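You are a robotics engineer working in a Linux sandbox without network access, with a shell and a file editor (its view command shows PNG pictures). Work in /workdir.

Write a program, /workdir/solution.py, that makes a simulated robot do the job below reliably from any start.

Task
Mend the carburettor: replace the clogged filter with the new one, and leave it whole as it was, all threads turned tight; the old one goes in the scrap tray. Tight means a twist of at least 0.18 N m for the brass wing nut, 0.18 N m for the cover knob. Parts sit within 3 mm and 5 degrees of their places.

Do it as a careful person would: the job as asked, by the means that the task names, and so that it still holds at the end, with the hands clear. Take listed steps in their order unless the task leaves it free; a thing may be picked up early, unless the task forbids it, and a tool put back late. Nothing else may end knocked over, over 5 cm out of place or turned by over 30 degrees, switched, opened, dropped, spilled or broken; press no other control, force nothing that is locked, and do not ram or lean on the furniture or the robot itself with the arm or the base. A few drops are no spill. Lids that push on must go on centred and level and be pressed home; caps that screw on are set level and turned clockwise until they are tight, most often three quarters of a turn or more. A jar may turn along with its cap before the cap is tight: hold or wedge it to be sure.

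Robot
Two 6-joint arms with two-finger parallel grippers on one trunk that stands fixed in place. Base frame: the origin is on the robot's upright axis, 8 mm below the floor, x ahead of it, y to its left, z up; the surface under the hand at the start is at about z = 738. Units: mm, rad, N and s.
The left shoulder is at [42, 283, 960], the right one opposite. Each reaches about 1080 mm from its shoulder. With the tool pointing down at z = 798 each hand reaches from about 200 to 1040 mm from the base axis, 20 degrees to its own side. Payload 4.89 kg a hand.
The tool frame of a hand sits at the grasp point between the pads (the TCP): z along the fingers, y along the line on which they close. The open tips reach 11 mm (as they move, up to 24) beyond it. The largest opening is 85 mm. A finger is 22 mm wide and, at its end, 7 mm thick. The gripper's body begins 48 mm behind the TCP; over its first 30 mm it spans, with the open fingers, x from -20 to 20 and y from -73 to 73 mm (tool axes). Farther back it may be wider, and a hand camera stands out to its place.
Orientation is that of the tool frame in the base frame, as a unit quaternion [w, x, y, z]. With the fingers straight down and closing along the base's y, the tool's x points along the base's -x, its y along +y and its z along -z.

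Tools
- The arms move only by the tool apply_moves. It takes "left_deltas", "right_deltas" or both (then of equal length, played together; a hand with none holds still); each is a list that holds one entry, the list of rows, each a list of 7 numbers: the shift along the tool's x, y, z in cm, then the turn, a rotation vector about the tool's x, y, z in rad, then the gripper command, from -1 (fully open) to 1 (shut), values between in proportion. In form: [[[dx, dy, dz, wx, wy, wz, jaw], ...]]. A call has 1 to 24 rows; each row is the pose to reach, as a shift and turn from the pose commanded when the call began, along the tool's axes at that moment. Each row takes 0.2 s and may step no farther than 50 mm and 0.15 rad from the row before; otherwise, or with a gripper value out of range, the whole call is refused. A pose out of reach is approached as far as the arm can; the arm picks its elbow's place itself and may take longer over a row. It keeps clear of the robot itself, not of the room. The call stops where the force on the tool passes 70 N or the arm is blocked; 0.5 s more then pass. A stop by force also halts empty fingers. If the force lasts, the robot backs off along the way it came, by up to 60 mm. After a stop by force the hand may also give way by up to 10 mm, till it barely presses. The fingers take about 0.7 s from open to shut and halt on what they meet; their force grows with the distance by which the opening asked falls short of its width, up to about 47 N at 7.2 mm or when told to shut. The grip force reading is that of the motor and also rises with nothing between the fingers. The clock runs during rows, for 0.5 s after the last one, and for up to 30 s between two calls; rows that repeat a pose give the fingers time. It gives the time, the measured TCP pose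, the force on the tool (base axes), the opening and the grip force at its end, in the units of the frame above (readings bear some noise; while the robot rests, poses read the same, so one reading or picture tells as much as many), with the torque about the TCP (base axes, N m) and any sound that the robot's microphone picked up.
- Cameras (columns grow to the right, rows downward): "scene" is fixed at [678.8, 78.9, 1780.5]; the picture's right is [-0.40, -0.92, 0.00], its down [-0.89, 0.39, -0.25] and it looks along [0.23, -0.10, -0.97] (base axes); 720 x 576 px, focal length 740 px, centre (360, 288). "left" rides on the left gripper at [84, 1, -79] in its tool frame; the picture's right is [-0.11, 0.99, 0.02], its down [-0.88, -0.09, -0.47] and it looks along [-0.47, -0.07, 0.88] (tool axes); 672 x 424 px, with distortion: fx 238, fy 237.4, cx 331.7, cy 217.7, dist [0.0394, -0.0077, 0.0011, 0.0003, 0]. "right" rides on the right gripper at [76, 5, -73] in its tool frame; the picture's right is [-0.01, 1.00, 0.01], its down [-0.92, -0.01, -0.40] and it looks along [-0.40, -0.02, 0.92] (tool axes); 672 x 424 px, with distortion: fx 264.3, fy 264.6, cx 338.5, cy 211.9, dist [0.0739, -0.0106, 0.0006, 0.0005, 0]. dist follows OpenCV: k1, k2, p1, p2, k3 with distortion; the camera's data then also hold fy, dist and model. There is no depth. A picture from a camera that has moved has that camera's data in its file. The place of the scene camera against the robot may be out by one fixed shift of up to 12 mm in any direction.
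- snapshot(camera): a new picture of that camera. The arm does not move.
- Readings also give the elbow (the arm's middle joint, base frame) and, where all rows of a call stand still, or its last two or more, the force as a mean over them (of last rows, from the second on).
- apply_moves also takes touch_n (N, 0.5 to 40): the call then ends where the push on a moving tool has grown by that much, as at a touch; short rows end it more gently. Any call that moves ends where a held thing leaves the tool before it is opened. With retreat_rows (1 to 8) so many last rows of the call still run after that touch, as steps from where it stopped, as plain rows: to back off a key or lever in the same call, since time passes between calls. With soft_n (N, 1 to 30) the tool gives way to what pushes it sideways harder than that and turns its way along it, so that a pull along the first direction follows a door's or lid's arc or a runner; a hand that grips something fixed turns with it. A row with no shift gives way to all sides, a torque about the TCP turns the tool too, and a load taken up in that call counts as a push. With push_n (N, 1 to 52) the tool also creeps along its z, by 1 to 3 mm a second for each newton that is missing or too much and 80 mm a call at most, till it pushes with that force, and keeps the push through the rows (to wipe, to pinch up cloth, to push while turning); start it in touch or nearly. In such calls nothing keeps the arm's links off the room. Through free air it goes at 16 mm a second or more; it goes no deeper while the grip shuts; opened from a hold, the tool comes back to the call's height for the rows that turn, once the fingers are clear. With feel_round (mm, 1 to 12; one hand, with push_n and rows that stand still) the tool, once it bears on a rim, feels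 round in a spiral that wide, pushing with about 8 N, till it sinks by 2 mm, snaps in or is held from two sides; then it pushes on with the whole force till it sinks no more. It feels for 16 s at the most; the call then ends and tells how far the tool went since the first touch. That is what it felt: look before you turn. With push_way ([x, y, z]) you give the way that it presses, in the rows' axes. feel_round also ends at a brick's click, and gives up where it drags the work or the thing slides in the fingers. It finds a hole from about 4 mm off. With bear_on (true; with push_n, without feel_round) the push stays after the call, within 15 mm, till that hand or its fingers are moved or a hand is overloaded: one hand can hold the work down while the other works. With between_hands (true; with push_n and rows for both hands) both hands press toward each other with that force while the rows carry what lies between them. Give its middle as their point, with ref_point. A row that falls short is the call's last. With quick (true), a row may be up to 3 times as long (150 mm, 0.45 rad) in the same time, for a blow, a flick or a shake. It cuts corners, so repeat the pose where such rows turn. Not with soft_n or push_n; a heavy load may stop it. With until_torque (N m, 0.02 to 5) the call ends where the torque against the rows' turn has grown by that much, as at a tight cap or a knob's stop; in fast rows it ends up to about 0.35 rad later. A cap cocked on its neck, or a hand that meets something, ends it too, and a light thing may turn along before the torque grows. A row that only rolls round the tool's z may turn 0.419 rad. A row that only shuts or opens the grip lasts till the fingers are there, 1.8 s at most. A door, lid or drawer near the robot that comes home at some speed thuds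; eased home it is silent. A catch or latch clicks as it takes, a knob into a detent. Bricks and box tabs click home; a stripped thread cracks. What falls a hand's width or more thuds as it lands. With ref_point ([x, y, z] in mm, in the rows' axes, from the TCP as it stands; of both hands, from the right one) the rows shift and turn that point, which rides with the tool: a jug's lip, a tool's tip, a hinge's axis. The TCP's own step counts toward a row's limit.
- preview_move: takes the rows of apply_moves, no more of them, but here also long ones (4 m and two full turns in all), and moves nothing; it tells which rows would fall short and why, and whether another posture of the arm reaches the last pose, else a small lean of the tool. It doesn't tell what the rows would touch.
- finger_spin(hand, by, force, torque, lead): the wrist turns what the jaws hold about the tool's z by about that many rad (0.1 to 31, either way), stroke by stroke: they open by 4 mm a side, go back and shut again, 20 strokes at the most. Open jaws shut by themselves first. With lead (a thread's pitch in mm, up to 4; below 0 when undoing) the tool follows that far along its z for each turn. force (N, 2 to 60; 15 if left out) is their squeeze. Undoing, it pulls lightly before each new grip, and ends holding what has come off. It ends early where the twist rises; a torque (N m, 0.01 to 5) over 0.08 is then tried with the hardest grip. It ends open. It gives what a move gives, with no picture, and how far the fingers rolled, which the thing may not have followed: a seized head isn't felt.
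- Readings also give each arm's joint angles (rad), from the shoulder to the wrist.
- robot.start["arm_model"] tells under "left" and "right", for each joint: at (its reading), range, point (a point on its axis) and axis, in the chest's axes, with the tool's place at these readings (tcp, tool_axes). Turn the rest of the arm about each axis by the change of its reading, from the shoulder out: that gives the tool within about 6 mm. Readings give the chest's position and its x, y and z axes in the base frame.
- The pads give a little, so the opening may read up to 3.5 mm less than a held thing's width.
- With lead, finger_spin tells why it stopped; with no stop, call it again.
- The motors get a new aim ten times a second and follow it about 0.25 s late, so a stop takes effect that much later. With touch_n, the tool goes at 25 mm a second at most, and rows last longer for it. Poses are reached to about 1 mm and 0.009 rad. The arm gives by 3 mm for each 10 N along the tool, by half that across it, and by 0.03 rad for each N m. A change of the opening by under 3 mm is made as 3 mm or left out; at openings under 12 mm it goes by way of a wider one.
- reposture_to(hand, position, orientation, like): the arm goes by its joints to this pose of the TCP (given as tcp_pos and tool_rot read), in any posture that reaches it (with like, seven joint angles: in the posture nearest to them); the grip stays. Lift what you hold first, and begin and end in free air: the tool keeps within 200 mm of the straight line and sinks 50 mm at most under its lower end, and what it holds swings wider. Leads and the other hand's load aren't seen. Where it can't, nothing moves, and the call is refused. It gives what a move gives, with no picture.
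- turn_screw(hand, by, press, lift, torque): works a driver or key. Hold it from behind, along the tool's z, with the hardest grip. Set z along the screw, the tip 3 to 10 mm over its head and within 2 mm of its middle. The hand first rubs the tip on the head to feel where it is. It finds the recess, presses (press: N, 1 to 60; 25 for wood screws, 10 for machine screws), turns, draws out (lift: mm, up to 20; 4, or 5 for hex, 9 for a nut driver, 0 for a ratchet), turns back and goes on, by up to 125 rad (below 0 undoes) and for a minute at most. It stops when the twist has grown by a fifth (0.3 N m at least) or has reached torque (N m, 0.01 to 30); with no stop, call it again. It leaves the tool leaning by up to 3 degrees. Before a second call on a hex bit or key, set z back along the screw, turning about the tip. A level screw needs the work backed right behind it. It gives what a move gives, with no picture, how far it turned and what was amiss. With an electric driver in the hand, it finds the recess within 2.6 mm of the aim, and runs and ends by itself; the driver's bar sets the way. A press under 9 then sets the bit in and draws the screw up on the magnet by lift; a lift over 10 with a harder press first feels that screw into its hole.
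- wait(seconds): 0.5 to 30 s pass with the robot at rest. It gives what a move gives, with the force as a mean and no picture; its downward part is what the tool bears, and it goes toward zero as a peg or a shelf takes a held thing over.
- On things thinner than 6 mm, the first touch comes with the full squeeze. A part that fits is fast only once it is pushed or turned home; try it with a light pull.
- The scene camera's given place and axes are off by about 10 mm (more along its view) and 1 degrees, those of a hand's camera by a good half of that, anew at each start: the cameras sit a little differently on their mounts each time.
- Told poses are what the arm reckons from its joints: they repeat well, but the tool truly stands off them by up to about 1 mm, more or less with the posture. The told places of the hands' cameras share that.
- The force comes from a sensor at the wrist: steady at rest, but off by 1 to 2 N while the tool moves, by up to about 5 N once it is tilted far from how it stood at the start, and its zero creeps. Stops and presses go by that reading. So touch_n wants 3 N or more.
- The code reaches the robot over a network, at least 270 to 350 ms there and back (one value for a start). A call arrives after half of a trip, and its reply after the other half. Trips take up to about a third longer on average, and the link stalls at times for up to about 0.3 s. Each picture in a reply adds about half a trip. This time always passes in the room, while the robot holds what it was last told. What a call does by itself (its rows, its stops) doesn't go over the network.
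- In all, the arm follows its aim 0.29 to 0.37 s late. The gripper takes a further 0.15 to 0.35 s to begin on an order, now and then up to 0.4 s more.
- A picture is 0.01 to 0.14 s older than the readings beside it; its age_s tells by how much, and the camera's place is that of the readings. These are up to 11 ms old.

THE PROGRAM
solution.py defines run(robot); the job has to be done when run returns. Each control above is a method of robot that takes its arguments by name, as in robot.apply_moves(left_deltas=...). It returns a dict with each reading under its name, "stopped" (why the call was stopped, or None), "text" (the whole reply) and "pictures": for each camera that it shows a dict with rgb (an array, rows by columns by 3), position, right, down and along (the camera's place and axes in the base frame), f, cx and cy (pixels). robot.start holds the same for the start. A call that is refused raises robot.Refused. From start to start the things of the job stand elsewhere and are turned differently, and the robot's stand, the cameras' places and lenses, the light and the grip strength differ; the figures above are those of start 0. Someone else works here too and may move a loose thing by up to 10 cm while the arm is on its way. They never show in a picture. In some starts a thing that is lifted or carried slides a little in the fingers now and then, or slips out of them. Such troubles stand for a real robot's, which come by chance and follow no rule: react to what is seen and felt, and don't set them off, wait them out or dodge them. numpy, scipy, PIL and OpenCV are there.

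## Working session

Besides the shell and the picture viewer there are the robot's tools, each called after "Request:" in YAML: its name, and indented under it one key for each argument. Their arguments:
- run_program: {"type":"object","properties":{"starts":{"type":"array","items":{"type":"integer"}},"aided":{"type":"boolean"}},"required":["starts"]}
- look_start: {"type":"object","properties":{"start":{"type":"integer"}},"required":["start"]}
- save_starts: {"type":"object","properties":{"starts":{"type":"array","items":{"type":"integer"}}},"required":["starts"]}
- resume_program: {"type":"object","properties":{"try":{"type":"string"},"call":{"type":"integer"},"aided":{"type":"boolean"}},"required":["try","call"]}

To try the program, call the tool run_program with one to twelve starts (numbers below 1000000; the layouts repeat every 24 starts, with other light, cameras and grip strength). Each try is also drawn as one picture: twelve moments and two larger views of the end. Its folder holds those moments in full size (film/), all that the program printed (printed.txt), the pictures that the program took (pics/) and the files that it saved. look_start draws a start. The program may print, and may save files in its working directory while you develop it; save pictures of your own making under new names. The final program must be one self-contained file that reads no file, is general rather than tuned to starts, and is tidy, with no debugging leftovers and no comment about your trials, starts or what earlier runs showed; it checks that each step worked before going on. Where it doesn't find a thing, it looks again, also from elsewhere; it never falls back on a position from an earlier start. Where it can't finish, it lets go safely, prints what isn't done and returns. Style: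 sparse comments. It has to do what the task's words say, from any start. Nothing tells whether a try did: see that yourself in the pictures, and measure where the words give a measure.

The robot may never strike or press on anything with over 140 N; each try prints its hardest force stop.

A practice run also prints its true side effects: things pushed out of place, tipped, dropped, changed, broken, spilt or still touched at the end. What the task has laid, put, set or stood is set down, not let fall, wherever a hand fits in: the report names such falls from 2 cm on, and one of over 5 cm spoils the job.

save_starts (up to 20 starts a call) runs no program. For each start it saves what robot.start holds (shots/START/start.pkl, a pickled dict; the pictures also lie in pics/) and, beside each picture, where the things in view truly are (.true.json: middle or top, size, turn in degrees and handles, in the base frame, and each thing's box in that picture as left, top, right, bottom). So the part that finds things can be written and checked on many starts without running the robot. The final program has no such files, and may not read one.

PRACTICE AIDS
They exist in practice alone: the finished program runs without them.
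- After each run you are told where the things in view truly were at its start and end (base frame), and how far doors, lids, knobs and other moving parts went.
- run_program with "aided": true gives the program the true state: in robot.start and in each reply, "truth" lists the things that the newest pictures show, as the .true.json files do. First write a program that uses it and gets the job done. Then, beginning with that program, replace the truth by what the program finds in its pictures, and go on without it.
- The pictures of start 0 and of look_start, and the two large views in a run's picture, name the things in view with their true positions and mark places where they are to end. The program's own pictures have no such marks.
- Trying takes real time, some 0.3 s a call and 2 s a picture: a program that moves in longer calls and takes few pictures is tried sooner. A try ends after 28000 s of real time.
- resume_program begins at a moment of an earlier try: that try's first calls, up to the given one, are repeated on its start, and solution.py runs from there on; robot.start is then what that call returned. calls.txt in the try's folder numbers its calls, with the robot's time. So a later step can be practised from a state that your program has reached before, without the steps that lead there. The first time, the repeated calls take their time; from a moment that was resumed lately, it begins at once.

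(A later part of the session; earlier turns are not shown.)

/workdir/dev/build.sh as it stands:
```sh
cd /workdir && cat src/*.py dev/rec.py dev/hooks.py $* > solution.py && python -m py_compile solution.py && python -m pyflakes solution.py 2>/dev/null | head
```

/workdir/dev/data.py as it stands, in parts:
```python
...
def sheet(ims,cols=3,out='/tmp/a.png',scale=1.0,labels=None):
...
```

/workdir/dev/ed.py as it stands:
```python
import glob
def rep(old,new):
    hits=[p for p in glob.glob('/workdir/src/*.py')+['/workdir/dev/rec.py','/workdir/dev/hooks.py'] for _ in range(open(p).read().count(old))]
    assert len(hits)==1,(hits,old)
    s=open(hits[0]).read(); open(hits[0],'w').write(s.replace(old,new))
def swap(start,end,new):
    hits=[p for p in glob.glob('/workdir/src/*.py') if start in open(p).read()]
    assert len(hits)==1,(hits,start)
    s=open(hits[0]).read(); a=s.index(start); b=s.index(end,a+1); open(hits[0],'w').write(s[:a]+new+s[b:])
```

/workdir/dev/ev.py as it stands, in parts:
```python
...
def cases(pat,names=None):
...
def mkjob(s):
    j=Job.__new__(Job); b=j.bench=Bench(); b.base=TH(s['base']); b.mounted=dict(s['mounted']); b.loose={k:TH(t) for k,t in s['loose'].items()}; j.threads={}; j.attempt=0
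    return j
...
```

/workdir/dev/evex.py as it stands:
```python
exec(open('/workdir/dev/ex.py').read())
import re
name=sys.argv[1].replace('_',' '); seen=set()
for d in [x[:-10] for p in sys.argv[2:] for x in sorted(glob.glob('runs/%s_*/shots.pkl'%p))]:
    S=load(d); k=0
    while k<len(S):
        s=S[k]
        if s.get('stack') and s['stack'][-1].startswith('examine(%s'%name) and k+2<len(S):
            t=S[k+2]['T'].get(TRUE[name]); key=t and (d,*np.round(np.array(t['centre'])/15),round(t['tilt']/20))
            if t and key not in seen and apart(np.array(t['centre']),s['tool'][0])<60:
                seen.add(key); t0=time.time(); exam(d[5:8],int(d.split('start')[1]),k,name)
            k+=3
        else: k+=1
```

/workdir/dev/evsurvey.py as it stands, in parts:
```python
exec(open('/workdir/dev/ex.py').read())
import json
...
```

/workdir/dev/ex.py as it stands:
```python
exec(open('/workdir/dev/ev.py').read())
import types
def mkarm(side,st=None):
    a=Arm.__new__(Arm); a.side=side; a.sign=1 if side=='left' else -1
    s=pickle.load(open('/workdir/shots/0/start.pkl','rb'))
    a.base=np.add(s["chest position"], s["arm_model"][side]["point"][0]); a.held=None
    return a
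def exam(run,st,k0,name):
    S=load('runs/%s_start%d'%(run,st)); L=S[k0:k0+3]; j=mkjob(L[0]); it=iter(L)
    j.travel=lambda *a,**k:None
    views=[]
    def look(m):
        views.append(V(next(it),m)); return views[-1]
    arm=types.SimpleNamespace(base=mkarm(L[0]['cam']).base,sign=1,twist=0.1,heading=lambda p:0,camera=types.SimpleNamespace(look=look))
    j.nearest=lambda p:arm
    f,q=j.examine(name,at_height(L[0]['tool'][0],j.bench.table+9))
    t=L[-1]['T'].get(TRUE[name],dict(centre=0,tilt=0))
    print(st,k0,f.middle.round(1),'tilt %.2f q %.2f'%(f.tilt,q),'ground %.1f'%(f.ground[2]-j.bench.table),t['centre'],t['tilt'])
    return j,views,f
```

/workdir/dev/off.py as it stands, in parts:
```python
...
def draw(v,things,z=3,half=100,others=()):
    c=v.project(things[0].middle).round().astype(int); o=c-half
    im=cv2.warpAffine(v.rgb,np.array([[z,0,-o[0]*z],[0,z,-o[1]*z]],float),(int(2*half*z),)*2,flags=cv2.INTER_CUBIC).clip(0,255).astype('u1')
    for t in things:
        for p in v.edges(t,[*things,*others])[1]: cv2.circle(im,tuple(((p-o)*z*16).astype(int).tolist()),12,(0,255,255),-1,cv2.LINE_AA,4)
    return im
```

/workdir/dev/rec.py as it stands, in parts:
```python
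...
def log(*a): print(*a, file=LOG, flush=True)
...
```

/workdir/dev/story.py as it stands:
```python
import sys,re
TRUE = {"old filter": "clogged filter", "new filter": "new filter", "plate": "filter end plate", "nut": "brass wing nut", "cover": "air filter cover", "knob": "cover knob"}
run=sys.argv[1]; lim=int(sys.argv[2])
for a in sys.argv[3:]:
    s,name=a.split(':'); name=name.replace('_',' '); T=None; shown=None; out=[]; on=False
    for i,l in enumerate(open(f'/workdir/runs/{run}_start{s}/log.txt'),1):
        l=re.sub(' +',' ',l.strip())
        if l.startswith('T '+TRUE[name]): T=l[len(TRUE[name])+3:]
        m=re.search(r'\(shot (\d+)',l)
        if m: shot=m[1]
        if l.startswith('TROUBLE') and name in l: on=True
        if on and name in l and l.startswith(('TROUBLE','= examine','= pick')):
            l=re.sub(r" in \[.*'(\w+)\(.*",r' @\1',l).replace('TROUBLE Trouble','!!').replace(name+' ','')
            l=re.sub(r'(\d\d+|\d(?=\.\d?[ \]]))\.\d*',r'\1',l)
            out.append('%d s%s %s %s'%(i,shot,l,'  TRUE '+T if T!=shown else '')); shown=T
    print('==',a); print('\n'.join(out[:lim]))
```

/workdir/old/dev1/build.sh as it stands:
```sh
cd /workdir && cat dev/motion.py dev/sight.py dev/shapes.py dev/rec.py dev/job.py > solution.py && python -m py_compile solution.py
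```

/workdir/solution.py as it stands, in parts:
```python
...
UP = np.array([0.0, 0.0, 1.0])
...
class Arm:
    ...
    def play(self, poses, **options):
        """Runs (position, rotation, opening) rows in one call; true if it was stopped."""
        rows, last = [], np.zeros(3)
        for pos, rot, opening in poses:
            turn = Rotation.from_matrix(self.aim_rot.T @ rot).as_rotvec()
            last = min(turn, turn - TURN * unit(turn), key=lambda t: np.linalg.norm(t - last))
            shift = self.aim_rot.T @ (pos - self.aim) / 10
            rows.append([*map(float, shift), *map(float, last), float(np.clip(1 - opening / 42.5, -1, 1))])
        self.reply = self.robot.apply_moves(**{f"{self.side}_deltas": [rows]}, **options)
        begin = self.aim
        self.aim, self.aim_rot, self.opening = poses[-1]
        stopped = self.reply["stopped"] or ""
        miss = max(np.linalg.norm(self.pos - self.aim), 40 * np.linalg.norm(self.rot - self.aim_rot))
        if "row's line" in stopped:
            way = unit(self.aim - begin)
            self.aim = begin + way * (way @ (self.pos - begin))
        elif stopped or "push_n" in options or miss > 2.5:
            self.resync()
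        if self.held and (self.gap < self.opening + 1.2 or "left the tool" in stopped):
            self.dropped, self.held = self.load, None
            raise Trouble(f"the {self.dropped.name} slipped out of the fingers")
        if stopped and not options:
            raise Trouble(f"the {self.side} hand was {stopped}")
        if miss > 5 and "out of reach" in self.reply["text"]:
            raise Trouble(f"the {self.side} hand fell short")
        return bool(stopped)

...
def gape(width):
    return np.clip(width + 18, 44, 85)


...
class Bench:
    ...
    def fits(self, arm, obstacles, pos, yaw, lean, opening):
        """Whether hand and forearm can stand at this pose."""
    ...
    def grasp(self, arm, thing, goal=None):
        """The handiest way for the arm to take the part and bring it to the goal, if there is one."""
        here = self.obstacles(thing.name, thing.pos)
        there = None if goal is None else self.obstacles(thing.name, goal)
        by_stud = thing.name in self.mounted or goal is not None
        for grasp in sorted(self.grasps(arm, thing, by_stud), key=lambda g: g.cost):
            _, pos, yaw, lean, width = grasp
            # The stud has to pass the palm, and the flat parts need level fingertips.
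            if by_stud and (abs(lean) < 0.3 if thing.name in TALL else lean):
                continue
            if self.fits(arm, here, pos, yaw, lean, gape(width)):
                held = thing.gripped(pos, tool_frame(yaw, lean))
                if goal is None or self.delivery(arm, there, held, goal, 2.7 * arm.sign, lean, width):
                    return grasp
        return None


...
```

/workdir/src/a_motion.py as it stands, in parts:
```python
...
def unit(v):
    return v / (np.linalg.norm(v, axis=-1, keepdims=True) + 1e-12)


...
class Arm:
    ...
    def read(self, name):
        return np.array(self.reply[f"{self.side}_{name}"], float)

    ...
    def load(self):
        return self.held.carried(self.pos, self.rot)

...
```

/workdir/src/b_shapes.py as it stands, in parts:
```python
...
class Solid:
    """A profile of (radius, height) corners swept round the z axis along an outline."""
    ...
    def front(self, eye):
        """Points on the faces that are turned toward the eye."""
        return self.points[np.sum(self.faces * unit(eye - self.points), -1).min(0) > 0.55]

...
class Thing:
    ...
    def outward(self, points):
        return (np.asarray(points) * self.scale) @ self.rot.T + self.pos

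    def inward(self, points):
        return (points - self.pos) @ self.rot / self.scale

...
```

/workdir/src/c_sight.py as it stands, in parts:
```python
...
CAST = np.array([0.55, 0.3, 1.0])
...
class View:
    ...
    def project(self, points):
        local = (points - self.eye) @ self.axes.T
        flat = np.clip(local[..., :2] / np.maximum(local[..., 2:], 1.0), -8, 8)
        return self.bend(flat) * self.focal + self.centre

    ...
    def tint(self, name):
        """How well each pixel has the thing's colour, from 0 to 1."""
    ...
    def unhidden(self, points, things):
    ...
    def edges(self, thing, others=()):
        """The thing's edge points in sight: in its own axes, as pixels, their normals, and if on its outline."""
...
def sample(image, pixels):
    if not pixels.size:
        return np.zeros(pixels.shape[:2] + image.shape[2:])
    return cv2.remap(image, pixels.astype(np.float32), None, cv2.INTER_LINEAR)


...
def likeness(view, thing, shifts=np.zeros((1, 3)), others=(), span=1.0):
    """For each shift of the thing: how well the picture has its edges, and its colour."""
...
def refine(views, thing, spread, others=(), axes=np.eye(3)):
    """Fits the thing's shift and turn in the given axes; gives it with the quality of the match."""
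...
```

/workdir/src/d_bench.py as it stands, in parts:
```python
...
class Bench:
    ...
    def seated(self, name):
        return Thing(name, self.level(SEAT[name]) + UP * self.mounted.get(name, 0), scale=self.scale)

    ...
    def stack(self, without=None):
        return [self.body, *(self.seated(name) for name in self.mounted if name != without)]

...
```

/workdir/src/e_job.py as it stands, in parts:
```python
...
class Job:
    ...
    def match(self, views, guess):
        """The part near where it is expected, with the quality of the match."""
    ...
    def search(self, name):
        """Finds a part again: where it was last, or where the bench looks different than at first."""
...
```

```bash
cd /workdir; python dev/sum.py 045 | cut -c1-230; echo; grep -n "T cover knob" runs/045_start5154/log.txt | tail -6; grep -n "T mower carb" runs/045_start255/log.txt | cut -c1-100; python dev/story.py 045 14 5108:nut | tail -8 | cut -c1-160; grep -n "cover is not where" -B3 runs/045_start5147/log.txt | cut -c1-200
```

```text
045_start255 fil(-1,0,t0,z0) pla(-1,0,t0,z0) nut(0,0,t0,z1) cov(0,1,t0,z0) kno(0,0,t0,z0) carb(-10,10,y0) covyaw 1 tw [(5, 0.41, 0.49), (10, 0.58, 0.65)] holds 4 low 11 tr 4
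045_start256 fil(0,0,t0,z0) pla(0,0,t0,z0) nut(0,0,t0,z0) cov(1,0,t0,z0) kno(0,0,t0,z0) carb(0,0,y0) covyaw 0 tw [(7, 0.4, 0.48), (10, 0.59, 0.67)] holds 4 low 10 tr 4
045_start258 fil(-1,0,t0,z0) pla(0,0,t0,z-1) nut(0,0,t0,z0) cov(0,0,t0,z0) kno(0,0,t0,z-1) carb(4,0,y-6) covyaw 0 tw [(7, 0.43, 0.46), (12, 0.42, 0.46)] holds 4 low 15 tr 4
045_start261 fil(-1,0,t0,z0) pla(-1,0,t0,z1) nut(0,0,t0,z0) cov(0,-1,t0,z0) kno(0,0,t0,z1) carb(0,1,y0) covyaw 0 tw [(14, 0.47, 0.53), (6, 0.38, 0.38)] holds 4 low 11 tr 3
045_start5002 fil(0,0,t0,z0) pla(0,-1,t0,z0) nut(0,0,t0,z0) cov(1,-1,t0,z0) kno(0,0,t0,z0) carb(-2,2,y0) covyaw 1 tw [(14, 0.39, 0.5), (9, 0.42, 0.43)] holds 4 low 13 tr 3
045_start5063 fil(0,0,t0,z-1) pla(0,0,t0,z0) nut(0,0,t0,z0) cov(-1,0,t0,z-1) kno(0,0,t0,z1) carb(1,1,y-1) covyaw 1 tw [(6, 0.37, 0.38), (9, 0.4, 0.45)] holds 4 low 10 tr 3
045_start5108 tw [] holds 2 low 6 tr 13
045_start5147 fil(0,1,t0,z0) pla(0,0,t0,z0) nut(0,0,t0,z0) cov(0,0,t0,z0) kno(0,0,t0,z0) carb(2,0,y0) covyaw 0 tw [(7, 0.42, 0.45), (8, 0.43, 0.44)] holds 4 low 11 tr 3
045_start5154 fil(-1,0,t0,z0) pla(-1,0,t0,z-1) nut(0,0,t0,z0) cov(-1,0,t0,z0) kno(215,-1630,t90,z-866) carb(1,0,y0) covyaw 1 tw [(7, 0.4, 0.49)] holds 3 low 11 tr 18

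2013:      T cover knob [872, 108, 868] yaw 173 tilt 0 [859, 877]
2016:      T cover knob [870, 99, 870] yaw 173 tilt 10 [859, 882]
2020:      T cover knob [881, -79, 742] yaw 142 tilt 107 [720, 763]
2022:      T cover knob [907, -257, 740] yaw -82 tilt 90 [719, 760]
2030:      T cover knob [1071, -1368, 10] yaw 99 tilt 90 [-12, 31]
2032:      T cover knob [1087, -1522, 10] yaw -28 tilt 90 [-13, 32]
4:      T mower carburettor [756, -43, 807] yaw -88 tilt 0 [733, 881]
1077:      T mower carburettor [748, -31, 807] yaw -84 tilt 0 [733, 881]
1484:      T mower carburettor [747, -31, 807] yaw -85 tilt 0 [733, 881]
1489:      T mower carburettor [748, -31, 807] yaw -85 tilt 0 [733, 881]
1497:      T mower carburettor [747, -31, 807] yaw -85 tilt 0 [733, 881]
1503:      T mower carburettor [746, -32, 807] yaw -85 tilt 0 [733, 881]
1510:      T mower carburettor [747, -32, 807] yaw -86 tilt 0 [733, 881]
1515:      T mower carburettor [746, -32, 807] yaw -87 tilt 0 [733, 881]
1527:      T mower carburettor [746, -33, 807] yaw -88 tilt 0 [733, 881]
1150 s76 = examine([795 -37 886]) (<[706 59 725] tilt 0.81 yaw -2.31> 0.40) 
1287 s79 = examine([704 61 728]) (<[767 31 738] tilt 0.57 yaw -1.51> 0.12) 
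1435 s85 = examine([834 -36 728]) (<[694 62 737] tilt 1.60 yaw 2.62> 0.39) 
1572 s88 = examine([879 -18 764]) (<[ 886 -181 728] tilt 2.14 yaw -2.20> 0.39) 
1708 s91 = examine([699 -66 752]) (<[694 -51 739] tilt 1.54 yaw 1.11> 0.32) 
1824 s94 = examine([888 33 740]) (<[867 40 739] tilt 1.50 yaw 0.28> 0.41) 
1825 s94 !! the is not to be found @search 
1962 s97 = examine([795 -37 886]) (<[710 62 727] tilt 0.77 yaw -2.11> 0.40) 
1044-   #424 snap left approach(left cover [836.52  99.96 861.76]) locate(left cover) (shot 88)
1045-      T air filter cover [676, 182, 766] yaw -65 tilt 0 [728, 805]
1046-= match((v88) <cover [645.5 105.1 726. ] tilt 0.00 yaw -0.06>) (<cover [661.8 121.9 726. ] tilt 0.00 yaw -0.06> 0.01)
1047:TROUBLE Trouble the cover is not where it was in ['put_back(cover)', 'put_on(cover)', 'fetch(cover [836.52  99.96 861.76])', 'pick(cover [836.52  99.96 861.76])', 'approach(left cover [836.52  99
```

```bash
cd /workdir && sed -n '1992,2022p' runs/045_start5154/log.txt | grep -v refine | cut -c1-230; echo; sed -n '1060,1077p' runs/045_start255/log.txt | grep -v refine | cut -c1-230
```

```text
= pick(knob [871.3  108.38 862.09]) left
= fetch(knob [871.3  108.38 862.09]) left
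   #642 t1418 l  n4 [   0.      0.   -154.93    0.      0.     -0.      0.39]  p [764.9, -60.9, 904.5] q6 0.009 F [-0.4, 0.6, -0.1] M [-0.13, -0.03, 0.0] g 31.2 24.4 
      T cover knob [766, -62, 887] yaw 160 tilt 0 [878, 896]
   #643 t1420 l  n5 [-24.72 198.38   0.     0.     0.    -0.23   0.39]  p [871.4, 109.3, 904.0] q6 0.0 F [-0.3, 0.2, -0.2] M [-0.04, -0.03, 0.01] g 31.2 24.1 
      T cover knob [872, 109, 887] yaw 173 tilt 0 [878, 896]
   #644 t1421 l  n1 [0.   0.   2.01 0.   0.   0.   0.39]  p [870.8, 109.2, 902.1] q6 0.0 F [0.0, 0.3, -0.1] M [-0.09, 0.04, 0.03] g 31.2 24.4 
      T cover knob [872, 109, 885] yaw 173 tilt 0 [876, 894]
>>> inspect(left)
   #645 snap left put_on(knob) inspect(left) (shot 133)
   #646 t1423 l  n1 [-0.03 -0.81  1.5   0.    0.    0.    0.39]  p [871.4, 107.9, 901.2] q6 0.002 F [-0.3, 0.8, 0.0] M [-0.13, -0.01, 0.02] g 31.2 23.9 
      T cover knob [873, 108, 884] yaw 173 tilt 0 [875, 893]
   #647 t1424 l  n1 [ 0.83  0.33  1.5   0.    0.   -0.    0.39]  p [870.2, 108.8, 899.1] q6 0.0 F [0.0, 0.9, 0.1] M [-0.16, 0.03, 0.02] g 31.2 24.5 
      T cover knob [871, 108, 882] yaw 173 tilt 0 [873, 891]
   #648 t1425 l  n1 [-0.53 -0.3   1.5   0.    0.    0.    0.39]  p [870.6, 107.6, 897.8] q6 0.002 F [-0.1, 0.8, -0.1] M [-0.16, 0.03, 0.02] g 31.2 24.4 
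      T cover knob [872, 107, 880] yaw 173 tilt 0 [871, 889]
   #649 t1427 l  n7 [ 0.    0.   21.95  0.    0.    0.    0.39] {'touch_n': 3.5} p [870.6, 108.7, 885.3] q6 0.002 F [-2.3, 2.6, -4.3] M [-0.06, 0.0, 0.0] g 31.2 25.0 ["stopped in row 6 (left hand): the force on the tool changed by
      T cover knob [872, 108, 868] yaw 173 tilt 0 [859, 877]
= lower(left 858.97) -0.53
   #650 t1429 l  n1 [ 0.    0.    0.    0.    0.    0.   -0.16]  p [870.8, 107.6, 889.0] q6 0.002 F [-0.51, 0.81, -0.19] M [-0.1, -0.06, 0.02] g 50.0 0.1 
      T cover knob [870, 99, 870] yaw 173 tilt 10 [859, 882]
>> screw_on(knob)
>>> approach(left knob)
   #651 t1430 l  n1 [ -0.6    0.62 -36.17  -0.     0.01   0.    -0.16]  p [870.7, 108.1, 924.0] q6 0.002 F [-0.6, 0.5, -0.2] M [-0.08, -0.03, 0.0] g 50.0 0.1 ['heard: thud']
      T cover knob [881, -79, 742] yaw 142 tilt 107 [720, 763]
   #652 snap left approach(left knob) locate(left knob) (shot 134)
      T cover knob [907, -257, 740] yaw -82 tilt 90 [719, 760]

>>>> pick(nut)
>>>>> approach(right nut None)
   #398 t810 r  n4 [ 0.    0.    0.    0.    0.    1.21 -1.  ]  p [746.7, -26.6, 915.8] q6 -0.883 F [-0.2, -0.4, -0.2] M [0.06, -0.02, 0.0] g 85.1 0.1 
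   #399 t812 r  n6 [28.09  2.54  0.    0.01 -0.65  0.03 -0.04]  p [735.3, -52.7, 916.5] q6 -0.96 F [-0.2, 0.2, -0.7] M [0.03, 0.0, -0.01] g 44.4 0.1 
   #400 snap right approach(right nut None) locate(right nut) (shot 86)
= match((v86) <nut [738.5 -43.5 846.8] tilt 0.00 yaw 1.21>) (<nut [738.5 -44.  846.5] tilt 0.00 yaw 1.20> 0.81)
= locate(right nut) <nut [738.5 -44.  846.5] tilt 0.00 yaw 1.20>
   #401 t815 r  n6 [ 0.    0.    0.   -0.    0.65 -0.   -0.04]  p [734.9, -52.3, 916.6] q6 -0.888 F [-0.3, -1.2, 0.1] M [0.16, -0.05, 0.0] g 44.4 0.0 
   #402 t818 r  n8 [ 0.    0.    0.    0.    0.    3.15 -0.04]  p [735.2, -52.7, 916.2] q6 2.267 F [-0.5, -0.5, -0.2] M [0.06, -0.07, 0.01] g 44.4 0.0 
   #403 t820 r  n5 [ 0.84 -0.02  0.   -0.    0.55  0.   -0.04]  p [735.4, -51.7, 916.9] q6 2.194 F [-0.1, -0.5, -0.2] M [0.08, 0.0, 0.0] g 44.4 0.1 
   #404 t822 r  n1 [-19.87   0.    32.41   0.     0.     0.    -0.04] {'touch_n': 6} p [735.6, -51.7, 877.8] q6 2.194 F [-0.1, -0.2, 0.0] M [0.01, 0.01, 0.0] g 44.4 0.2 
   #405 t823 r  n1 [-0.69 -0.12  1.69  0.    0.    0.   -0.04]  p [735.5, -51.6, 876.9] q6 2.194 F [-0.3, -0.4, 0.1] M [0.04, -0.01, 0.0] g 44.4 0.1 
   #406 snap right approach(right nut None) locate(right nut) (shot 87)
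= match((v87) <nut [738.5 -44.  846.5] tilt 0.00 yaw 1.20>) (<nut [738.  -43.7 846.7] tilt 0.01 yaw 1.21> 0.71)
= locate(right nut) <nut [738.1 -43.6 846.7] tilt 0.00 yaw 1.21>
= approach(right nut None) <nut [738.1 -43.6 846.7] tilt 0.00 yaw 1.21>
   #407 t826 r  n1 [0. 0. 0. 0. 0. 0. 1.]  p [735.4, -52.8, 880.9] q6 2.192 F [0.92, -3.7, 5.21] M [0.03, 0.15, 0.04] g 3.9 86.4 
      T mower carburettor [748, -31, 807] yaw -84 tilt 0 [733, 881]
```

```bash
cd /workdir && grep -n "#649 \|#650 " runs/045_start5154/log.txt | cut -c1-600; grep -n "^ *649\|^ *650" runs/045_start5154/calls.txt | cut -c1-300; cat > /tmp/t.py <<'EOF'
import re,glob,numpy as np
rows=[]
for d in sorted(glob.glob('/workdir/runs/0[234]*_*/log.txt')):
    if int(d.split('/')[3][:3])<26: continue
    L=open(d).read().split('\n'); cur=None
    for i,l in enumerate(L):
        m=re.match(r'>+ (put_on|park)\((.*)\)',l)
        if m: cur=m[2] if m[1]=='put_on' else None
        if l.startswith('= lower') and cur in('knob','nut'):
            a=[x for x in L[i-6:i] if ' p [' in x][-1]; b=[x for x in L[i:i+8] if ' p [' in x]
            if not b: continue
            g=lambda l,k:np.array(eval(re.search(r' %s (\[.*?\])'%k,l)[1]))
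            rows.append((d.split('/')[3],cur,l.split()[-1],g(a,'F'),(g(b[0],'p')-g(a,'p')).round(1)))
for n in('knob','nut'):
    R=[r for r in rows if r[1]==n]; print(n,len(R),np.percentile([r[3][2] for r in R],[0,5,25,50,75,100]),np.percentile([r[4][2] for r in R],[0,5,25,50,75,95,100]))
    for r in sorted(R,key=lambda r:r[3][2])[:6]: print('  ',r)
EOF
python /tmp/t.py
```

```text
2012:   #649 t1427 l  n7 [ 0.    0.   21.95  0.    0.    0.    0.39] {'touch_n': 3.5} p [870.6, 108.7, 885.3] q6 0.002 F [-2.3, 2.6, -4.3] M [-0.06, 0.0, 0.0] g 31.2 25.0 ["stopped in row 6 (left hand): the force on the tool changed by as much as was asked; the commanded pose now lies on the row's line, as far along as th"]
2015:   #650 t1429 l  n1 [ 0.    0.    0.    0.    0.    0.   -0.16]  p [870.8, 107.6, 889.0] q6 0.002 F [-0.51, 0.81, -0.19] M [-0.1, -0.06, 0.02] g 50.0 0.1 
649:649 1427.3 s apply_moves
650:650 1429.0 s apply_moves
knob 77 [-4.3  -0.56  0.2   0.7   1.1   2.  ] [-5.8  -3.84  0.    0.    0.1   7.3   7.9 ]
   ('045_start5154', 'knob', '-0.53', array([-2.3,  2.6, -4.3]), array([ 0.2, -1.1,  3.7]))
   ('026_start54', 'knob', '-0.21', array([-0.6, -0.9, -2.3]), array([0.1, 0.3, 2.5]))
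   ('034_start242', 'knob', '4.12', array([ 0.2, -2.1, -1.3]), array([-0.8,  0. , -4. ]))
   ('034_start242', 'knob', '-0.34', array([ 1. , -2.4, -0.8]), array([0.1, 0.1, 0. ]))
   ('032_start214', 'knob', '-0.39', array([-0.7,  0.1, -0.5]), array([0., 0., 0.]))
   ('026_start10', 'knob', '-0.20', array([ 1.8, -0.1, -0.4]), array([ 0. , -0.1,  0. ]))
nut 51 [-1.4  -0.7   0.25  0.8   1.2   2.1 ] [-0.2  -0.1   0.    0.    0.1   3.45  7.3 ]
   ('032_start220', 'nut', '0.43', array([-3.2,  1.2, -1.4]), array([ 0.4, -0.5,  4.5]))
   ('032_start214', 'nut', '1.43', array([ 0.8,  0.5, -1. ]), array([-0.1,  0. ,  0.1]))
   ('034_start242', 'nut', '-0.58', array([ 0.2, -1.6, -0.8]), array([-0.1,  0. ,  0. ]))
   ('026_start10', 'nut', '-0.90', array([ 1.6,  0.3, -0.6]), array([-0.3, -0.9,  0.1]))
   ('026_start61', 'nut', '-0.59', array([ 0.2,  0.5, -0.4]), array([ 0.2, -0.3,  2.4]))
   ('027_start83', 'nut', '-1.00', array([ 0.7, -0.4, -0.3]), array([ 0.5,  0.8, -0.1]))
```

```bash
cd /workdir && cat > /tmp/e.py <<'EOF'
exec(open('/workdir/dev/ed.py').read())
rep('''        if "row's line" in stopped:
''','''        if "row's line" in stopped:
            self.reply = self.robot.wait(seconds=0.5)  # The hand overshoots a stop and comes back.
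''')
rep('''            if self.fits(arm, here, pos, yaw, lean, gape(width)):
''','''            if all(self.fits(arm, here, pos + z * UP, yaw, lean, gap) for z, gap in ((0, gape(width)), (3, width))):
''')
EOF
python /tmp/e.py; awk 'length>120' src/*.py; sh dev/build.sh; tail -2 solution.py; grep -c DROP solution.py; (timeout 1500 python -u dev/evex.py knob 028 033 034 035 036 > /tmp/r1.txt 2>&1 &)
```

```text
        log('END cpu', time.process_time()); rec.snapshot(camera='scene'); rec.save()
hook(globals(), 'label_bearing', args=False)
0
```

Request:
run_program:
  starts: [5154,5153,5130,5098,5081,5122,5132,5150]
  aided: true

```text
start 5154: the program ran to its end; ended at 1195 s after 605 calls; force stops 0; side effects: none; picture: runs/046_start5154/film.png
truly, at the start (base frame, mm): mower carburettor middle [871.0, 108.0, 793.0], turned -70.0 degrees; new filter middle [984.0, 360.0, 758.0], turned 101.0 degrees; air filter cover middle [871.0, 108.0, 813.0], turned -70.0 degrees; cover knob middle [871.0, 108.0, 862.0], turned -150.0 degrees; scrap tray top [1031.0, -115.0, 727.0], turned -136.0 degrees; air cleaner board middle [968.0, 427.0, 728.0], turned -93.0 degrees
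truly, at the end (base frame, mm): mower carburettor middle [872.0, 108.0, 793.0], turned -70.0 degrees; air filter cover middle [872.0, 108.0, 813.0], turned -71.0 degrees; cover knob middle [872.0, 108.0, 861.0], turned 169.0 degrees; clogged filter middle [998.0, -120.0, 752.0], turned -85.0 degrees; scrap tray top [1031.0, -115.0, 727.0], turned -136.0 degrees
Trouble: the cover is not where it was
The filter is changed, both threads are tight, and the old filter is in the scrap tray.

start 5153: the program ran to its end; ended at 1052 s after 409 calls; force stops 0; side effects: none; picture: runs/046_start5153/film.png
truly, at the start (base frame, mm): mower carburettor middle [909.0, 231.0, 791.0], turned -53.0 degrees; new filter middle [790.0, 398.0, 749.0], turned -140.0 degrees; air filter cover middle [909.0, 231.0, 809.0], turned -53.0 degrees; cover knob middle [909.0, 231.0, 855.0], turned -53.0 degrees; scrap tray top [1016.0, -29.0, 729.0], turned -110.0 degrees
truly, at the end (base frame, mm): mower carburettor middle [910.0, 231.0, 791.0], turned -53.0 degrees; new filter middle [790.0, 398.0, 749.0], turned -140.0 degrees; filter end plate middle [910.0, 231.0, 822.0], turned -53.0 degrees; air filter cover middle [813.0, 24.0, 763.0], turned -68.0 degrees; brass wing nut middle [910.0, 231.0, 834.0], turned -23.0 degrees; cover knob middle [753.0, 111.0, 734.0], turned -54.0 degrees; clogged filter middle [910.0, 231.0, 795.0], turned -53.0 degrees; scrap tray top [1016.0, -29.0, 729.0], turned -110.0 degrees
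Trouble: the nut is not where it was
Trouble: the nut is not where it was
Trouble: the nut is not where it was
Trouble: the nut is not where it was
Trouble: the nut is not where it was
Trouble: the nut is not where it was
Trouble: the nut is not where it was
Trouble: the nut is not where it was
Trouble: the nut is not where it was
Trouble: the nut is not where it was
Trouble: the nut is not where it was
Trouble: the nut is not where it was
Not done: take off nut
Not done: take off plate
Not done: scrap old filter
Not done: put back new filter
Not done: put back plate
Not done: put back nut
Not done: put back cover
Not done: put back knob

start 5130: the program ran to its end; ended at 1075 s after 556 calls; force stops 0; side effects: none; picture: runs/046_start5130/film.png
truly, at the start (base frame, mm): mower carburettor middle [871.0, 108.0, 793.0], turned -70.0 degrees; new filter middle [984.0, 360.0, 758.0], turned 101.0 degrees; air filter cover middle [871.0, 108.0, 813.0], turned -70.0 degrees; cover knob middle [871.0, 108.0, 862.0], turned -150.0 degrees; scrap tray top [1031.0, -115.0, 727.0], turned -136.0 degrees
truly, at the end (base frame, mm): mower carburettor middle [873.0, 107.0, 793.0], turned -72.0 degrees; air filter cover middle [873.0, 107.0, 813.0], turned -73.0 degrees; cover knob middle [873.0, 107.0, 861.0], turned 175.0 degrees; clogged filter middle [998.0, -124.0, 752.0], turned -64.0 degrees; scrap tray top [1031.0, -115.0, 727.0], turned -136.0 degrees
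The filter is changed, both threads are tight, and the old filter is in the scrap tray.

start 5098: the program ran to its end; ended at 980 s after 498 calls; force stops 0; side effects: none; picture: runs/046_start5098/film.png
truly, at the start (base frame, mm): mower carburettor middle [918.0, 169.0, 805.0], turned -118.0 degrees; new filter middle [799.0, 419.0, 770.0], turned -84.0 degrees; air filter cover middle [918.0, 169.0, 824.0], turned -118.0 degrees; cover knob middle [918.0, 169.0, 873.0], turned 86.0 degrees; scrap tray top [974.0, -120.0, 741.0], turned -76.0 degrees
truly, at the end (base frame, mm): mower carburettor middle [919.0, 170.0, 805.0], turned -117.0 degrees; air filter cover middle [919.0, 170.0, 824.0], turned -117.0 degrees; cover knob middle [919.0, 170.0, 871.0], turned -53.0 degrees; clogged filter middle [975.0, -115.0, 765.0], turned -133.0 degrees
The filter is changed, both threads are tight, and the old filter is in the scrap tray.

start 5081: the program ran to its end; ended at 1013 s after 516 calls; force stops 0; side effects: none; picture: runs/046_start5081/film.png
truly, at the start (base frame, mm): mower carburettor middle [909.0, 231.0, 791.0], turned -53.0 degrees; new filter middle [790.0, 398.0, 749.0], turned -140.0 degrees; air filter cover middle [909.0, 231.0, 809.0], turned -53.0 degrees; cover knob middle [909.0, 231.0, 855.0], turned -53.0 degrees; scrap tray top [1016.0, -29.0, 729.0], turned -110.0 degrees
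truly, at the end (base frame, mm): mower carburettor middle [912.0, 232.0, 791.0], turned -55.0 degrees; air filter cover middle [912.0, 232.0, 809.0], turned -54.0 degrees; cover knob middle [912.0, 232.0, 855.0], turned 43.0 degrees; clogged filter middle [986.0, -48.0, 752.0], turned -69.0 degrees; scrap tray top [1016.0, -29.0, 729.0], turned -110.0 degrees
The filter is changed, both threads are tight, and the old filter is in the scrap tray.

start 5122: the program ran to its end; ended at 1080 s after 534 calls; force stops 0; side effects: none; picture: runs/046_start5122/film.png
truly, at the start (base frame, mm): mower carburettor middle [918.0, 169.0, 805.0], turned -118.0 degrees; new filter middle [799.0, 419.0, 770.0], turned -84.0 degrees; air filter cover middle [918.0, 169.0, 824.0], turned -118.0 degrees; cover knob middle [918.0, 169.0, 873.0], turned 86.0 degrees; scrap tray top [974.0, -120.0, 741.0], turned -76.0 degrees; air cleaner board middle [890.0, 434.0, 741.0], turned -90.0 degrees
truly, at the end (base frame, mm): mower carburettor middle [919.0, 170.0, 805.0], turned -118.0 degrees; air filter cover middle [919.0, 169.0, 824.0], turned -117.0 degrees; cover knob middle [919.0, 170.0, 871.0], turned -58.0 degrees; clogged filter middle [980.0, -120.0, 765.0], turned -124.0 degrees; scrap tray top [974.0, -120.0, 741.0], turned -76.0 degrees
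Trouble: the cover slipped out of the fingers
The filter is changed, both threads are tight, and the old filter is in the scrap tray.

start 5132: the program ran to its end; ended at 937 s after 496 calls; force stops 0; side effects: none; picture: runs/046_start5132/film.png
truly, at the start (base frame, mm): mower carburettor middle [861.0, -9.0, 792.0], turned -110.0 degrees; new filter middle [879.0, 200.0, 755.0], turned -42.0 degrees; air filter cover middle [861.0, -9.0, 812.0], turned -110.0 degrees; cover knob middle [861.0, -9.0, 864.0], turned -132.0 degrees; scrap tray top [910.0, -268.0, 725.0], turned -127.0 degrees
truly, at the end (base frame, mm): mower carburettor middle [861.0, -9.0, 792.0], turned -110.0 degrees; new filter middle [861.0, -8.0, 797.0], turned -55.0 degrees; filter end plate middle [861.0, -9.0, 826.0], turned -109.0 degrees; air filter cover middle [861.0, -9.0, 812.0], turned -110.0 degrees; brass wing nut middle [861.0, -9.0, 838.0], turned 68.0 degrees; cover knob middle [861.0, -9.0, 862.0], turned 23.0 degrees; clogged filter middle [911.0, -265.0, 750.0], turned -127.0 degrees; scrap tray top [910.0, -268.0, 725.0], turned -127.0 degrees
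The filter is changed, both threads are tight, and the old filter is in the scrap tray.

start 5150: the program ran to its end; ended at 4163 s after 1461 calls; force stops 0; side effects: none; picture: runs/046_start5150/film.png
truly, at the start (base frame, mm): mower carburettor middle [864.0, 186.0, 797.0], turned -65.0 degrees; new filter middle [908.0, 422.0, 760.0], turned -126.0 degrees; air filter cover middle [864.0, 186.0, 817.0], turned -65.0 degrees; cover knob middle [864.0, 186.0, 867.0], turned -65.0 degrees; scrap tray top [1001.0, -55.0, 729.0], turned -89.0 degrees
truly, at the end (base frame, mm): mower carburettor middle [869.0, 185.0, 797.0], turned -68.0 degrees; air filter cover middle [869.0, 185.0, 817.0], turned -69.0 degrees; cover knob middle [869.0, 185.0, 867.0], turned -63.0 degrees; clogged filter middle [984.0, -79.0, 755.0], turned -82.0 degrees; scrap tray top [1001.0, -55.0, 729.0], turned -89.0 degrees
Trouble: the knob is not where it was
Trouble: the knob is not to be found
Trouble: the knob is not to be found
Trouble: the knob is not to be found
Trouble: the knob is not to be found
Trouble: the knob is not to be found
Trouble: the knob is not to be found
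Trouble: the knob is not to be found
Trouble: the knob is not to be found
Trouble: the knob is not to be found
Trouble: the knob is not to be found
Trouble: the knob is not to be found
Not done: put back knob
```

```bash
cd /workdir && cat /tmp/r1.txt | sed 's/\.0,/,/g; s/  */ /g' | tr '\n' '|' | cut -c1-1500; echo; grep -n "= match.*nut\|= examine(nut" runs/046_start5153/log.txt | cut -c1-170 | head -6; grep -n "knob is not where" -B12 runs/046_start5150/log.txt | grep -v refine | cut -c1-210; python dev/story.py 046 4 5150:knob | cut -c1-170
```

```text
101 34 [ 843.4 -115.2 736.2] tilt 3.13 q 0.77 ground 0.9 [844, -115, 735.0] 180|115 33 [ 827.1 -216.6 730.4] tilt 3.12 q 1.00 ground 0.5 [827, -216, 730.0] 180|97 36 [859.6 -18.7 745.9] tilt 3.11 q 0.79 ground 0.7 [860, -19, 746.0] 180|226 122 [885.3 54.8 746.4] tilt 3.13 q 1.00 ground 0.9 [885, 56, 745.0] 180|226 125 [755.4 55.5 746.6] tilt 3.13 q 0.97 ground 1.1 [756, 56, 745.0] 180|226 131 [750.7 181.3 746.4] tilt 3.13 q 0.97 ground 1.0 [751, 182, 745.0] 180|226 134 [722.7 51.7 751.6] tilt 1.56 q 0.78 ground -0.9 [723, 52, 751.0] 90|226 137 [813.4 14.5 745.5] tilt 0.01 q 0.97 ground 0.1 [813, 15, 745.0] 0|228 155 [816.1 2.1 742.9] tilt 0.01 q 0.97 ground -0.2 [816, 1, 744.0] 0|231 28 [753.7 -89.8 770.2] tilt 1.63 q 0.22 ground 18.4 [655, -108, 926.0] 42|231 113 [ 636.4 -229.7 751.5] tilt 1.55 q 0.72 ground 0.1 [636, -230, 750.0] 90|231 116 [ 604.1 -130.8 743.3] tilt 0.03 q 1.00 ground -0.2 [604, -131, 743.0] 0|236 102 [562.8 -72.6 729.6] tilt 0.02 q 0.99 ground -0.1 [563, -73, 730.0] 0|237 109 [705.4 133.2 742.6] tilt 0.02 q 0.95 ground -0.5 [705, 134, 743.0] 0|239 29 [776.4 45.8 729. ] tilt 0.04 q 0.99 ground 0.0 [776, 46, 729.0] 0|242 156 [733.7 -73.2 735.7] tilt 0.04 q 0.94 ground -0.3 [734, -74, 735.0] 0|243 34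 [758.1 184. 745.2] tilt 3.13 q 0.99 ground 1.5 [758, 184, 744.0] 180|244 123 [756.8 157.8 743.9] tilt 0.02 q 1.00 ground 0.3 [757, 157, 745.0] 0|244 131 [788.8 229.6 744.4] tilt 0.02 q 0.99 ground 0.7 [789, 229, 745.0] 0|251 123 [657.3 -71.5 736.4] tilt 0.03 q 0

244:= match((v33) <nut [910.  231.4 825.2] tilt 0.00 yaw 0.00>) (<nut [910.1 231.7 826.4] tilt 0.00 yaw 2.75> 0.78)
251:= match((v34) <nut [910.  231.2 826.4] tilt 0.00 yaw 0.00>) (<nut [910.1 231.4 826.6] tilt 0.00 yaw 2.93> 0.19)
267:= match((v35 v36 v37) <nut [910.  231.3 825.2] tilt 0.00 yaw 0.00>) (<nut [910.  231.6 826.4] tilt 0.00 yaw 2.75> 0.73)
268:= match((v35 v36 v37) <nut [910.  231.3 832.2] tilt 0.00 yaw 0.00>) (<nut [910.  231.6 826.4] tilt 0.00 yaw 2.75> 0.73)
366:= examine(nut [910.   231.24 830.54]) (<nut [910.  231.6 826.4] tilt 0.00 yaw 2.75> 0.73)
374:= match((v38) <nut [910.2 231.3 826.4] tilt 0.00 yaw 0.00>) (<nut [910.3 231.7 826.2] tilt 0.00 yaw 2.75> 0.79)
1095-   #539 t1093 r  n1 [ 8.23  0.08 -5.67  0.    0.    0.01  1.  ]  p [833.4, 105.4, 760.4] q6 2.793 F [2.2, 3.0, 4.9] M [-0.02, -0.23, -0.21] g 0.0 69.4 
1096-   #540 t1095 r  n5 [  31.01   -2.14 -172.38   -0.     -0.     -0.      1.  ]  p [755.9, 10.8, 884.1] q6 2.714 F [-0.3, 2.0, -0.9] M [-0.07, -0.08, -0.2] g 0.0 70.0 
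1097-   #541 t1099 r  n14 [-175.1    21.15 -512.94   -0.37   -0.9     0.72    1.  ]  p [451.0, -408.6, 1041.8] q6 2.705 F [0.2, 0.6, 0.9] M [-0.08, 0.05, 0.0] g 0.0 69.5 
1098-= screw_on(knob) 50.70
1099-   #542 t1100 l  n1 [ -0.24  -0.07 -30.    -0.     0.     0.    -0.19]  p [864.1, 186.1, 912.2] q6 0.311 F [0.7, 0.9, 0.4] M [-0.13, 0.13, -0.01] g 50.7 0.1 
1100-   #543 snap left put_back(knob) locate(left knob) (shot 103)
1106-= match((v103) <knob [877.2 204.8 856.6] tilt 0.00 yaw 0.00>) (<knob [877.1 204.9 853.3] tilt 0.00 yaw 0.31> 0.07)
1107:TROUBLE Trouble the knob is not where it was in ['put_back(knob)', 'locate(left knob)']
== 5150:knob
1107 s103 !! the is not where it was @locate   TRUE [869, 185, 867] yaw -63 tilt 0 [857, 876]
1210 s106 = examine([877 204 865]) (<[835 140 734] tilt 0.01 yaw 0.54> 0.38) 
1320 s112 = examine([876 438 731]) (<[867 435 728] tilt 0.80 yaw -2.24> 0.23) 
1417 s115 = examine([921 432 779]) (<[884 284 728] tilt 0.81 yaw -1.77> 0.28) 
```

```bash
cd /workdir && sed -n '1100,1106p' runs/046_start5150/log.txt | cut -c1-150; grep "refine (<base" runs/046_start5150/log.txt | awk '{print $NF}' | tr -d ')' | head -70 | tr '\n' ' '; cat > /tmp/t.py <<'EOF'
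exec(open('/workdir/dev/ex.py').read())
ims=[];labs=[]
for st,ks,n in ((5153,(33,34),'nut'),(5150,(102,103),'base')):
  S=load('runs/046_start%d'%st)
  for k in ks:
    s=S[k]; v=V(s); t=tru(s,n); b=mkjob(s).bench; oth=b.stack(n)
    if n=='base': t=b.base
    inside=t.outward(np.vstack([so.front(t.inward(v.eye)) for so in t.solids])); inside=inside[v.unhidden(inside,[t,*oth])]
    px=v.project(inside)[None]; sh=sample(v.shades,px)[0]-CAST*v.wood
    print('\n',k,s['cam'],v.wood,np.percentile(sh,[10,50,90],axis=0).astype(float).T.round(2).tolist(), likeness(v,t,others=oth)[:,0],'wood',sample(v.tint('wood'),px).mean(), len(v.edges(t,oth)[0]), t.pos,t.yaw)
    ims.append(draw(v,[t],z=2.5,half=90) if n=='nut' else draw(v,[t],z=1.5,half=150,others=oth)); labs.append(str(k))
sheet(ims,2,labels=labs)
EOF
python /tmp/t.py
```

```text
   #543 snap left put_back(knob) locate(left knob) (shot 103)
  refine (<base [864.6 185.7 723.2] tilt 0.00 yaw 2.01> 0.34)
  refine (<base [866.5 182.5 723.2] tilt 0.00 yaw 1.91> 0.41)
  refine (<base [865.8 185.8 723.2] tilt 0.00 yaw 2.01> 0.37)
  refine (<base [862.7 183.1 723.2] tilt 0.00 yaw 1.81> 0.30)
  refine (<base [877.2 204.8 723.2] tilt 0.00 yaw -2.76> 0.59)
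= match((v103) <knob [877.2 204.8 856.6] tilt 0.00 yaw 0.00>) (<knob [877.1 204.9 853.3] tilt 0.00 yaw 0.31> 0.07)
0.93 0.92 0.91 0.93 0.94 0.92 0.99 0.99 0.94 0.89 0.78 0.84 0.84 0.82 0.81 0.82 0.82 0.84 0.90 0.86 0.94 0.92 0.99 0.99 0.95 0.94 0.89 0.96 0.92 0.89 0.70 0.74 0.72 0.71 0.75 0.76 0.89 0.91 1.00 0.92 0.92 0.92 0.93 0.91 0.93 0.94 0.91 0.91 0.93 0.79 0.34 0.41 0.37 0.30 0.59 0.59 0.58 0.60 0.58 0.57 0.58 0.57 0.59 0.58 0.58 0.57 0.58 0.57 0.60 
 33 left [0.2  0.16 5.25] [[0.04, 0.13, 0.2], [0.11, 0.39, 0.54], [-1.12, -0.44, -0.13]] [0.65 0.65] wood 0.078108154 142 [910. 231. 827.] -0.40142572795869585

 34 left [0.2  0.16 5.25] [[-0.11, -0.07, 0.13], [-0.11, -0.03, 0.3], [-0.9, -0.02, 0.2]] [0.64 0.11] wood 0.007714201 132 [910. 231. 827.] -0.40142572795869585

 102 left [0.21 0.17 5.44] [[-0.08, -0.05, -0.01], [-0.02, -0.0, 0.03], [-1.48, -1.2, -0.77]] [0.65 0.93] wood 0.0010196704 174 [862.68 185.87 723.16] 2.009574358682091

 103 left [0.21 0.17 5.44] [[-0.08, -0.05, 0.08], [-0.02, 0.0, 0.11], [-1.39, -1.07, -0.65]] [0.39 0.96] wood 0.051906876 187 [862.83 185.98 723.16] 2.010032275030735
```

View /tmp/a.png

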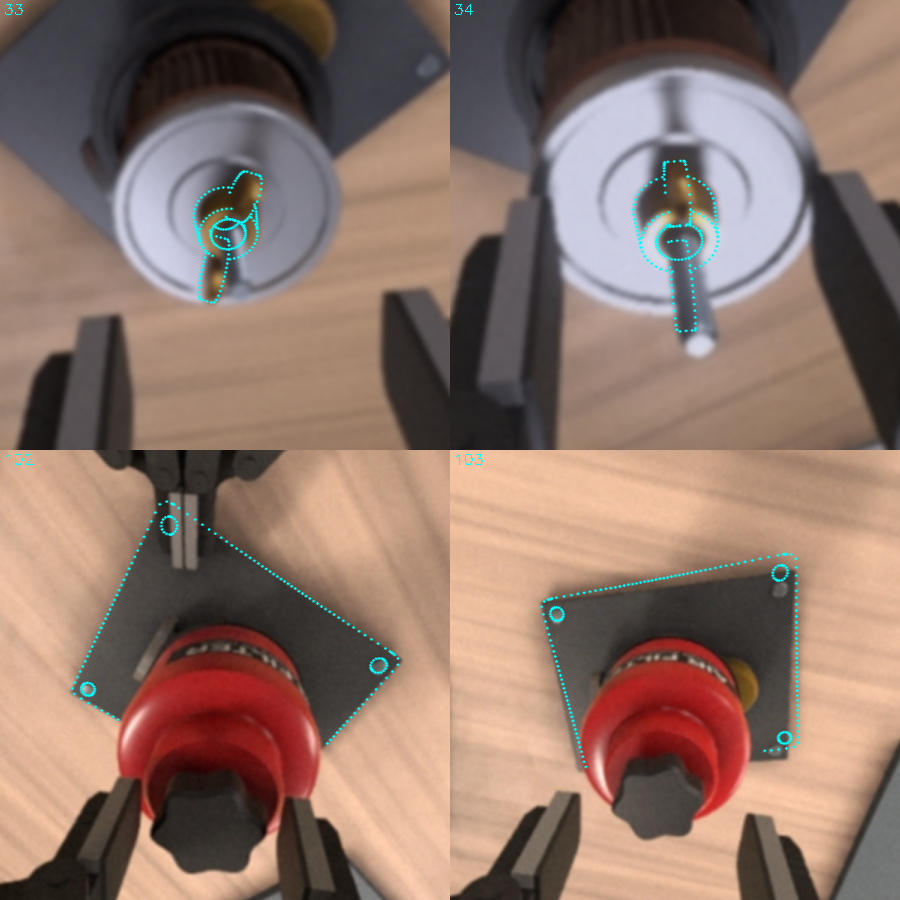

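```bash
cd /workdir && cat > dev/evnut.py <<'EOF'
exec(open('/workdir/dev/ex.py').read())
_ramp=ramp
def ramp(v,a,b): return 1 if (a,b)==(0.1,0.35) else _ramp(v,a,b)
P=[];N=[]
def col(v,t,oth,th):
    Solid.front=lambda self,eye:self.points[np.sum(self.faces*unit(eye-self.points),-1).min(0)>th]
    r=likeness(v,t,others=oth)[1,0]
    Solid.front=lambda self,eye:self.points[np.sum(self.faces*unit(eye-self.points),-1).min(0)>0.55]
    return r
seen=collections.Counter()
for s,kind,name,t in cases(sys.argv[1],['nut','plate']):
    seen[s['dir'],kind,name]+=1
    if seen[s['dir'],kind,name]>(3 if name=='nut' else 2) or (name=='plate' and kind!='mounted'): continue
    v=V(s); j=mkjob(s); b=j.bench
    if name=='nut':
        f,q=refine([v],t,[1,1,1,0.01,0.01,0.2],[b.body]); P.append((s['id'],q,col(v,f,[b.body],0.55),col(v,f,[b.body],0.2)))
    else:
        b.mounted.pop('nut',None); f,q=j.match([v],b.seated('nut')); N.append((s['id'],q,col(v,f,[b.body],0.55),col(v,f,[b.body],0.2)))
for L in P,N: print(len(L)); print(np.percentile([x[1:] for x in L],[0,1,5,50,95,100],axis=0).T)
print([(x[0],np.round(x[1:],2).tolist()) for x in sorted(P,key=lambda x:x[2])[:5]])
EOF
(timeout 280 python dev/evnut.py '03[2-5]' > /tmp/r1.txt 2>&1 &); timeout 280 python dev/evnut.py '04[56]'; sleep 30; cat /tmp/r1.txt
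cat > /tmp/t.py <<'EOF'
import re,glob,numpy as np
Q=[]
for d in sorted(glob.glob('/workdir/runs/0[34]*_*/log.txt')):
    run=[]
    for l in open(d):
        if 'refine (<base' in l: run.append(l.strip()[14:])
        elif run:
            Q.append(float(run[0].split()[-1][:-1]))
            if len(run)>1 and '5150' not in d: print(d[14:-8],Q[-1],sorted(float(r.split()[-1][:-1]) for r in run[1:]))
            run=[]
print(len(Q),np.percentile(Q,[0.1,0.5,1,2,5,50]))
EOF
python /tmp/t.py | tail -25
```

```text
113
[[0.52 0.56 0.63 0.79 0.88 0.93]
 [0.09 0.4  0.66 0.91 1.   1.  ]
 [0.12 0.44 0.54 0.85 0.97 1.  ]]
32
[[0.25 0.25 0.26 0.32 0.41 0.42]
 [0.   0.   0.   0.   0.   0.  ]
 [0.   0.   0.   0.   0.   0.  ]]
[('046/5153:34', [0.69, 0.09, 0.12]), ('046/5081:34', [0.75, 0.39, 0.44]), ('046/5081:35', [0.75, 0.46, 0.5]), ('045/5154:106', [0.81, 0.56, 0.48]), ('046/5098:33', [0.84, 0.64, 0.8])]
033_start227 0.33 [0.22, 0.3, 0.33, 0.87]
034_start230 0.17 [0.23, 0.23, 0.29, 0.62]
035_start235 0.53 [0.24, 0.31, 0.34, 0.53]
035_start247 0.29 [0.21, 0.24, 0.52, 0.8]
036_start257 0.38 [0.29, 0.38, 0.59, 0.92]
045_start255 0.14 [0.27, 0.29, 0.37, 0.86]
045_start258 0.24 [0.33, 0.4, 0.59, 0.92]
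3479 [0.30912 0.58    0.6178  0.68    0.74    0.89   ]
```

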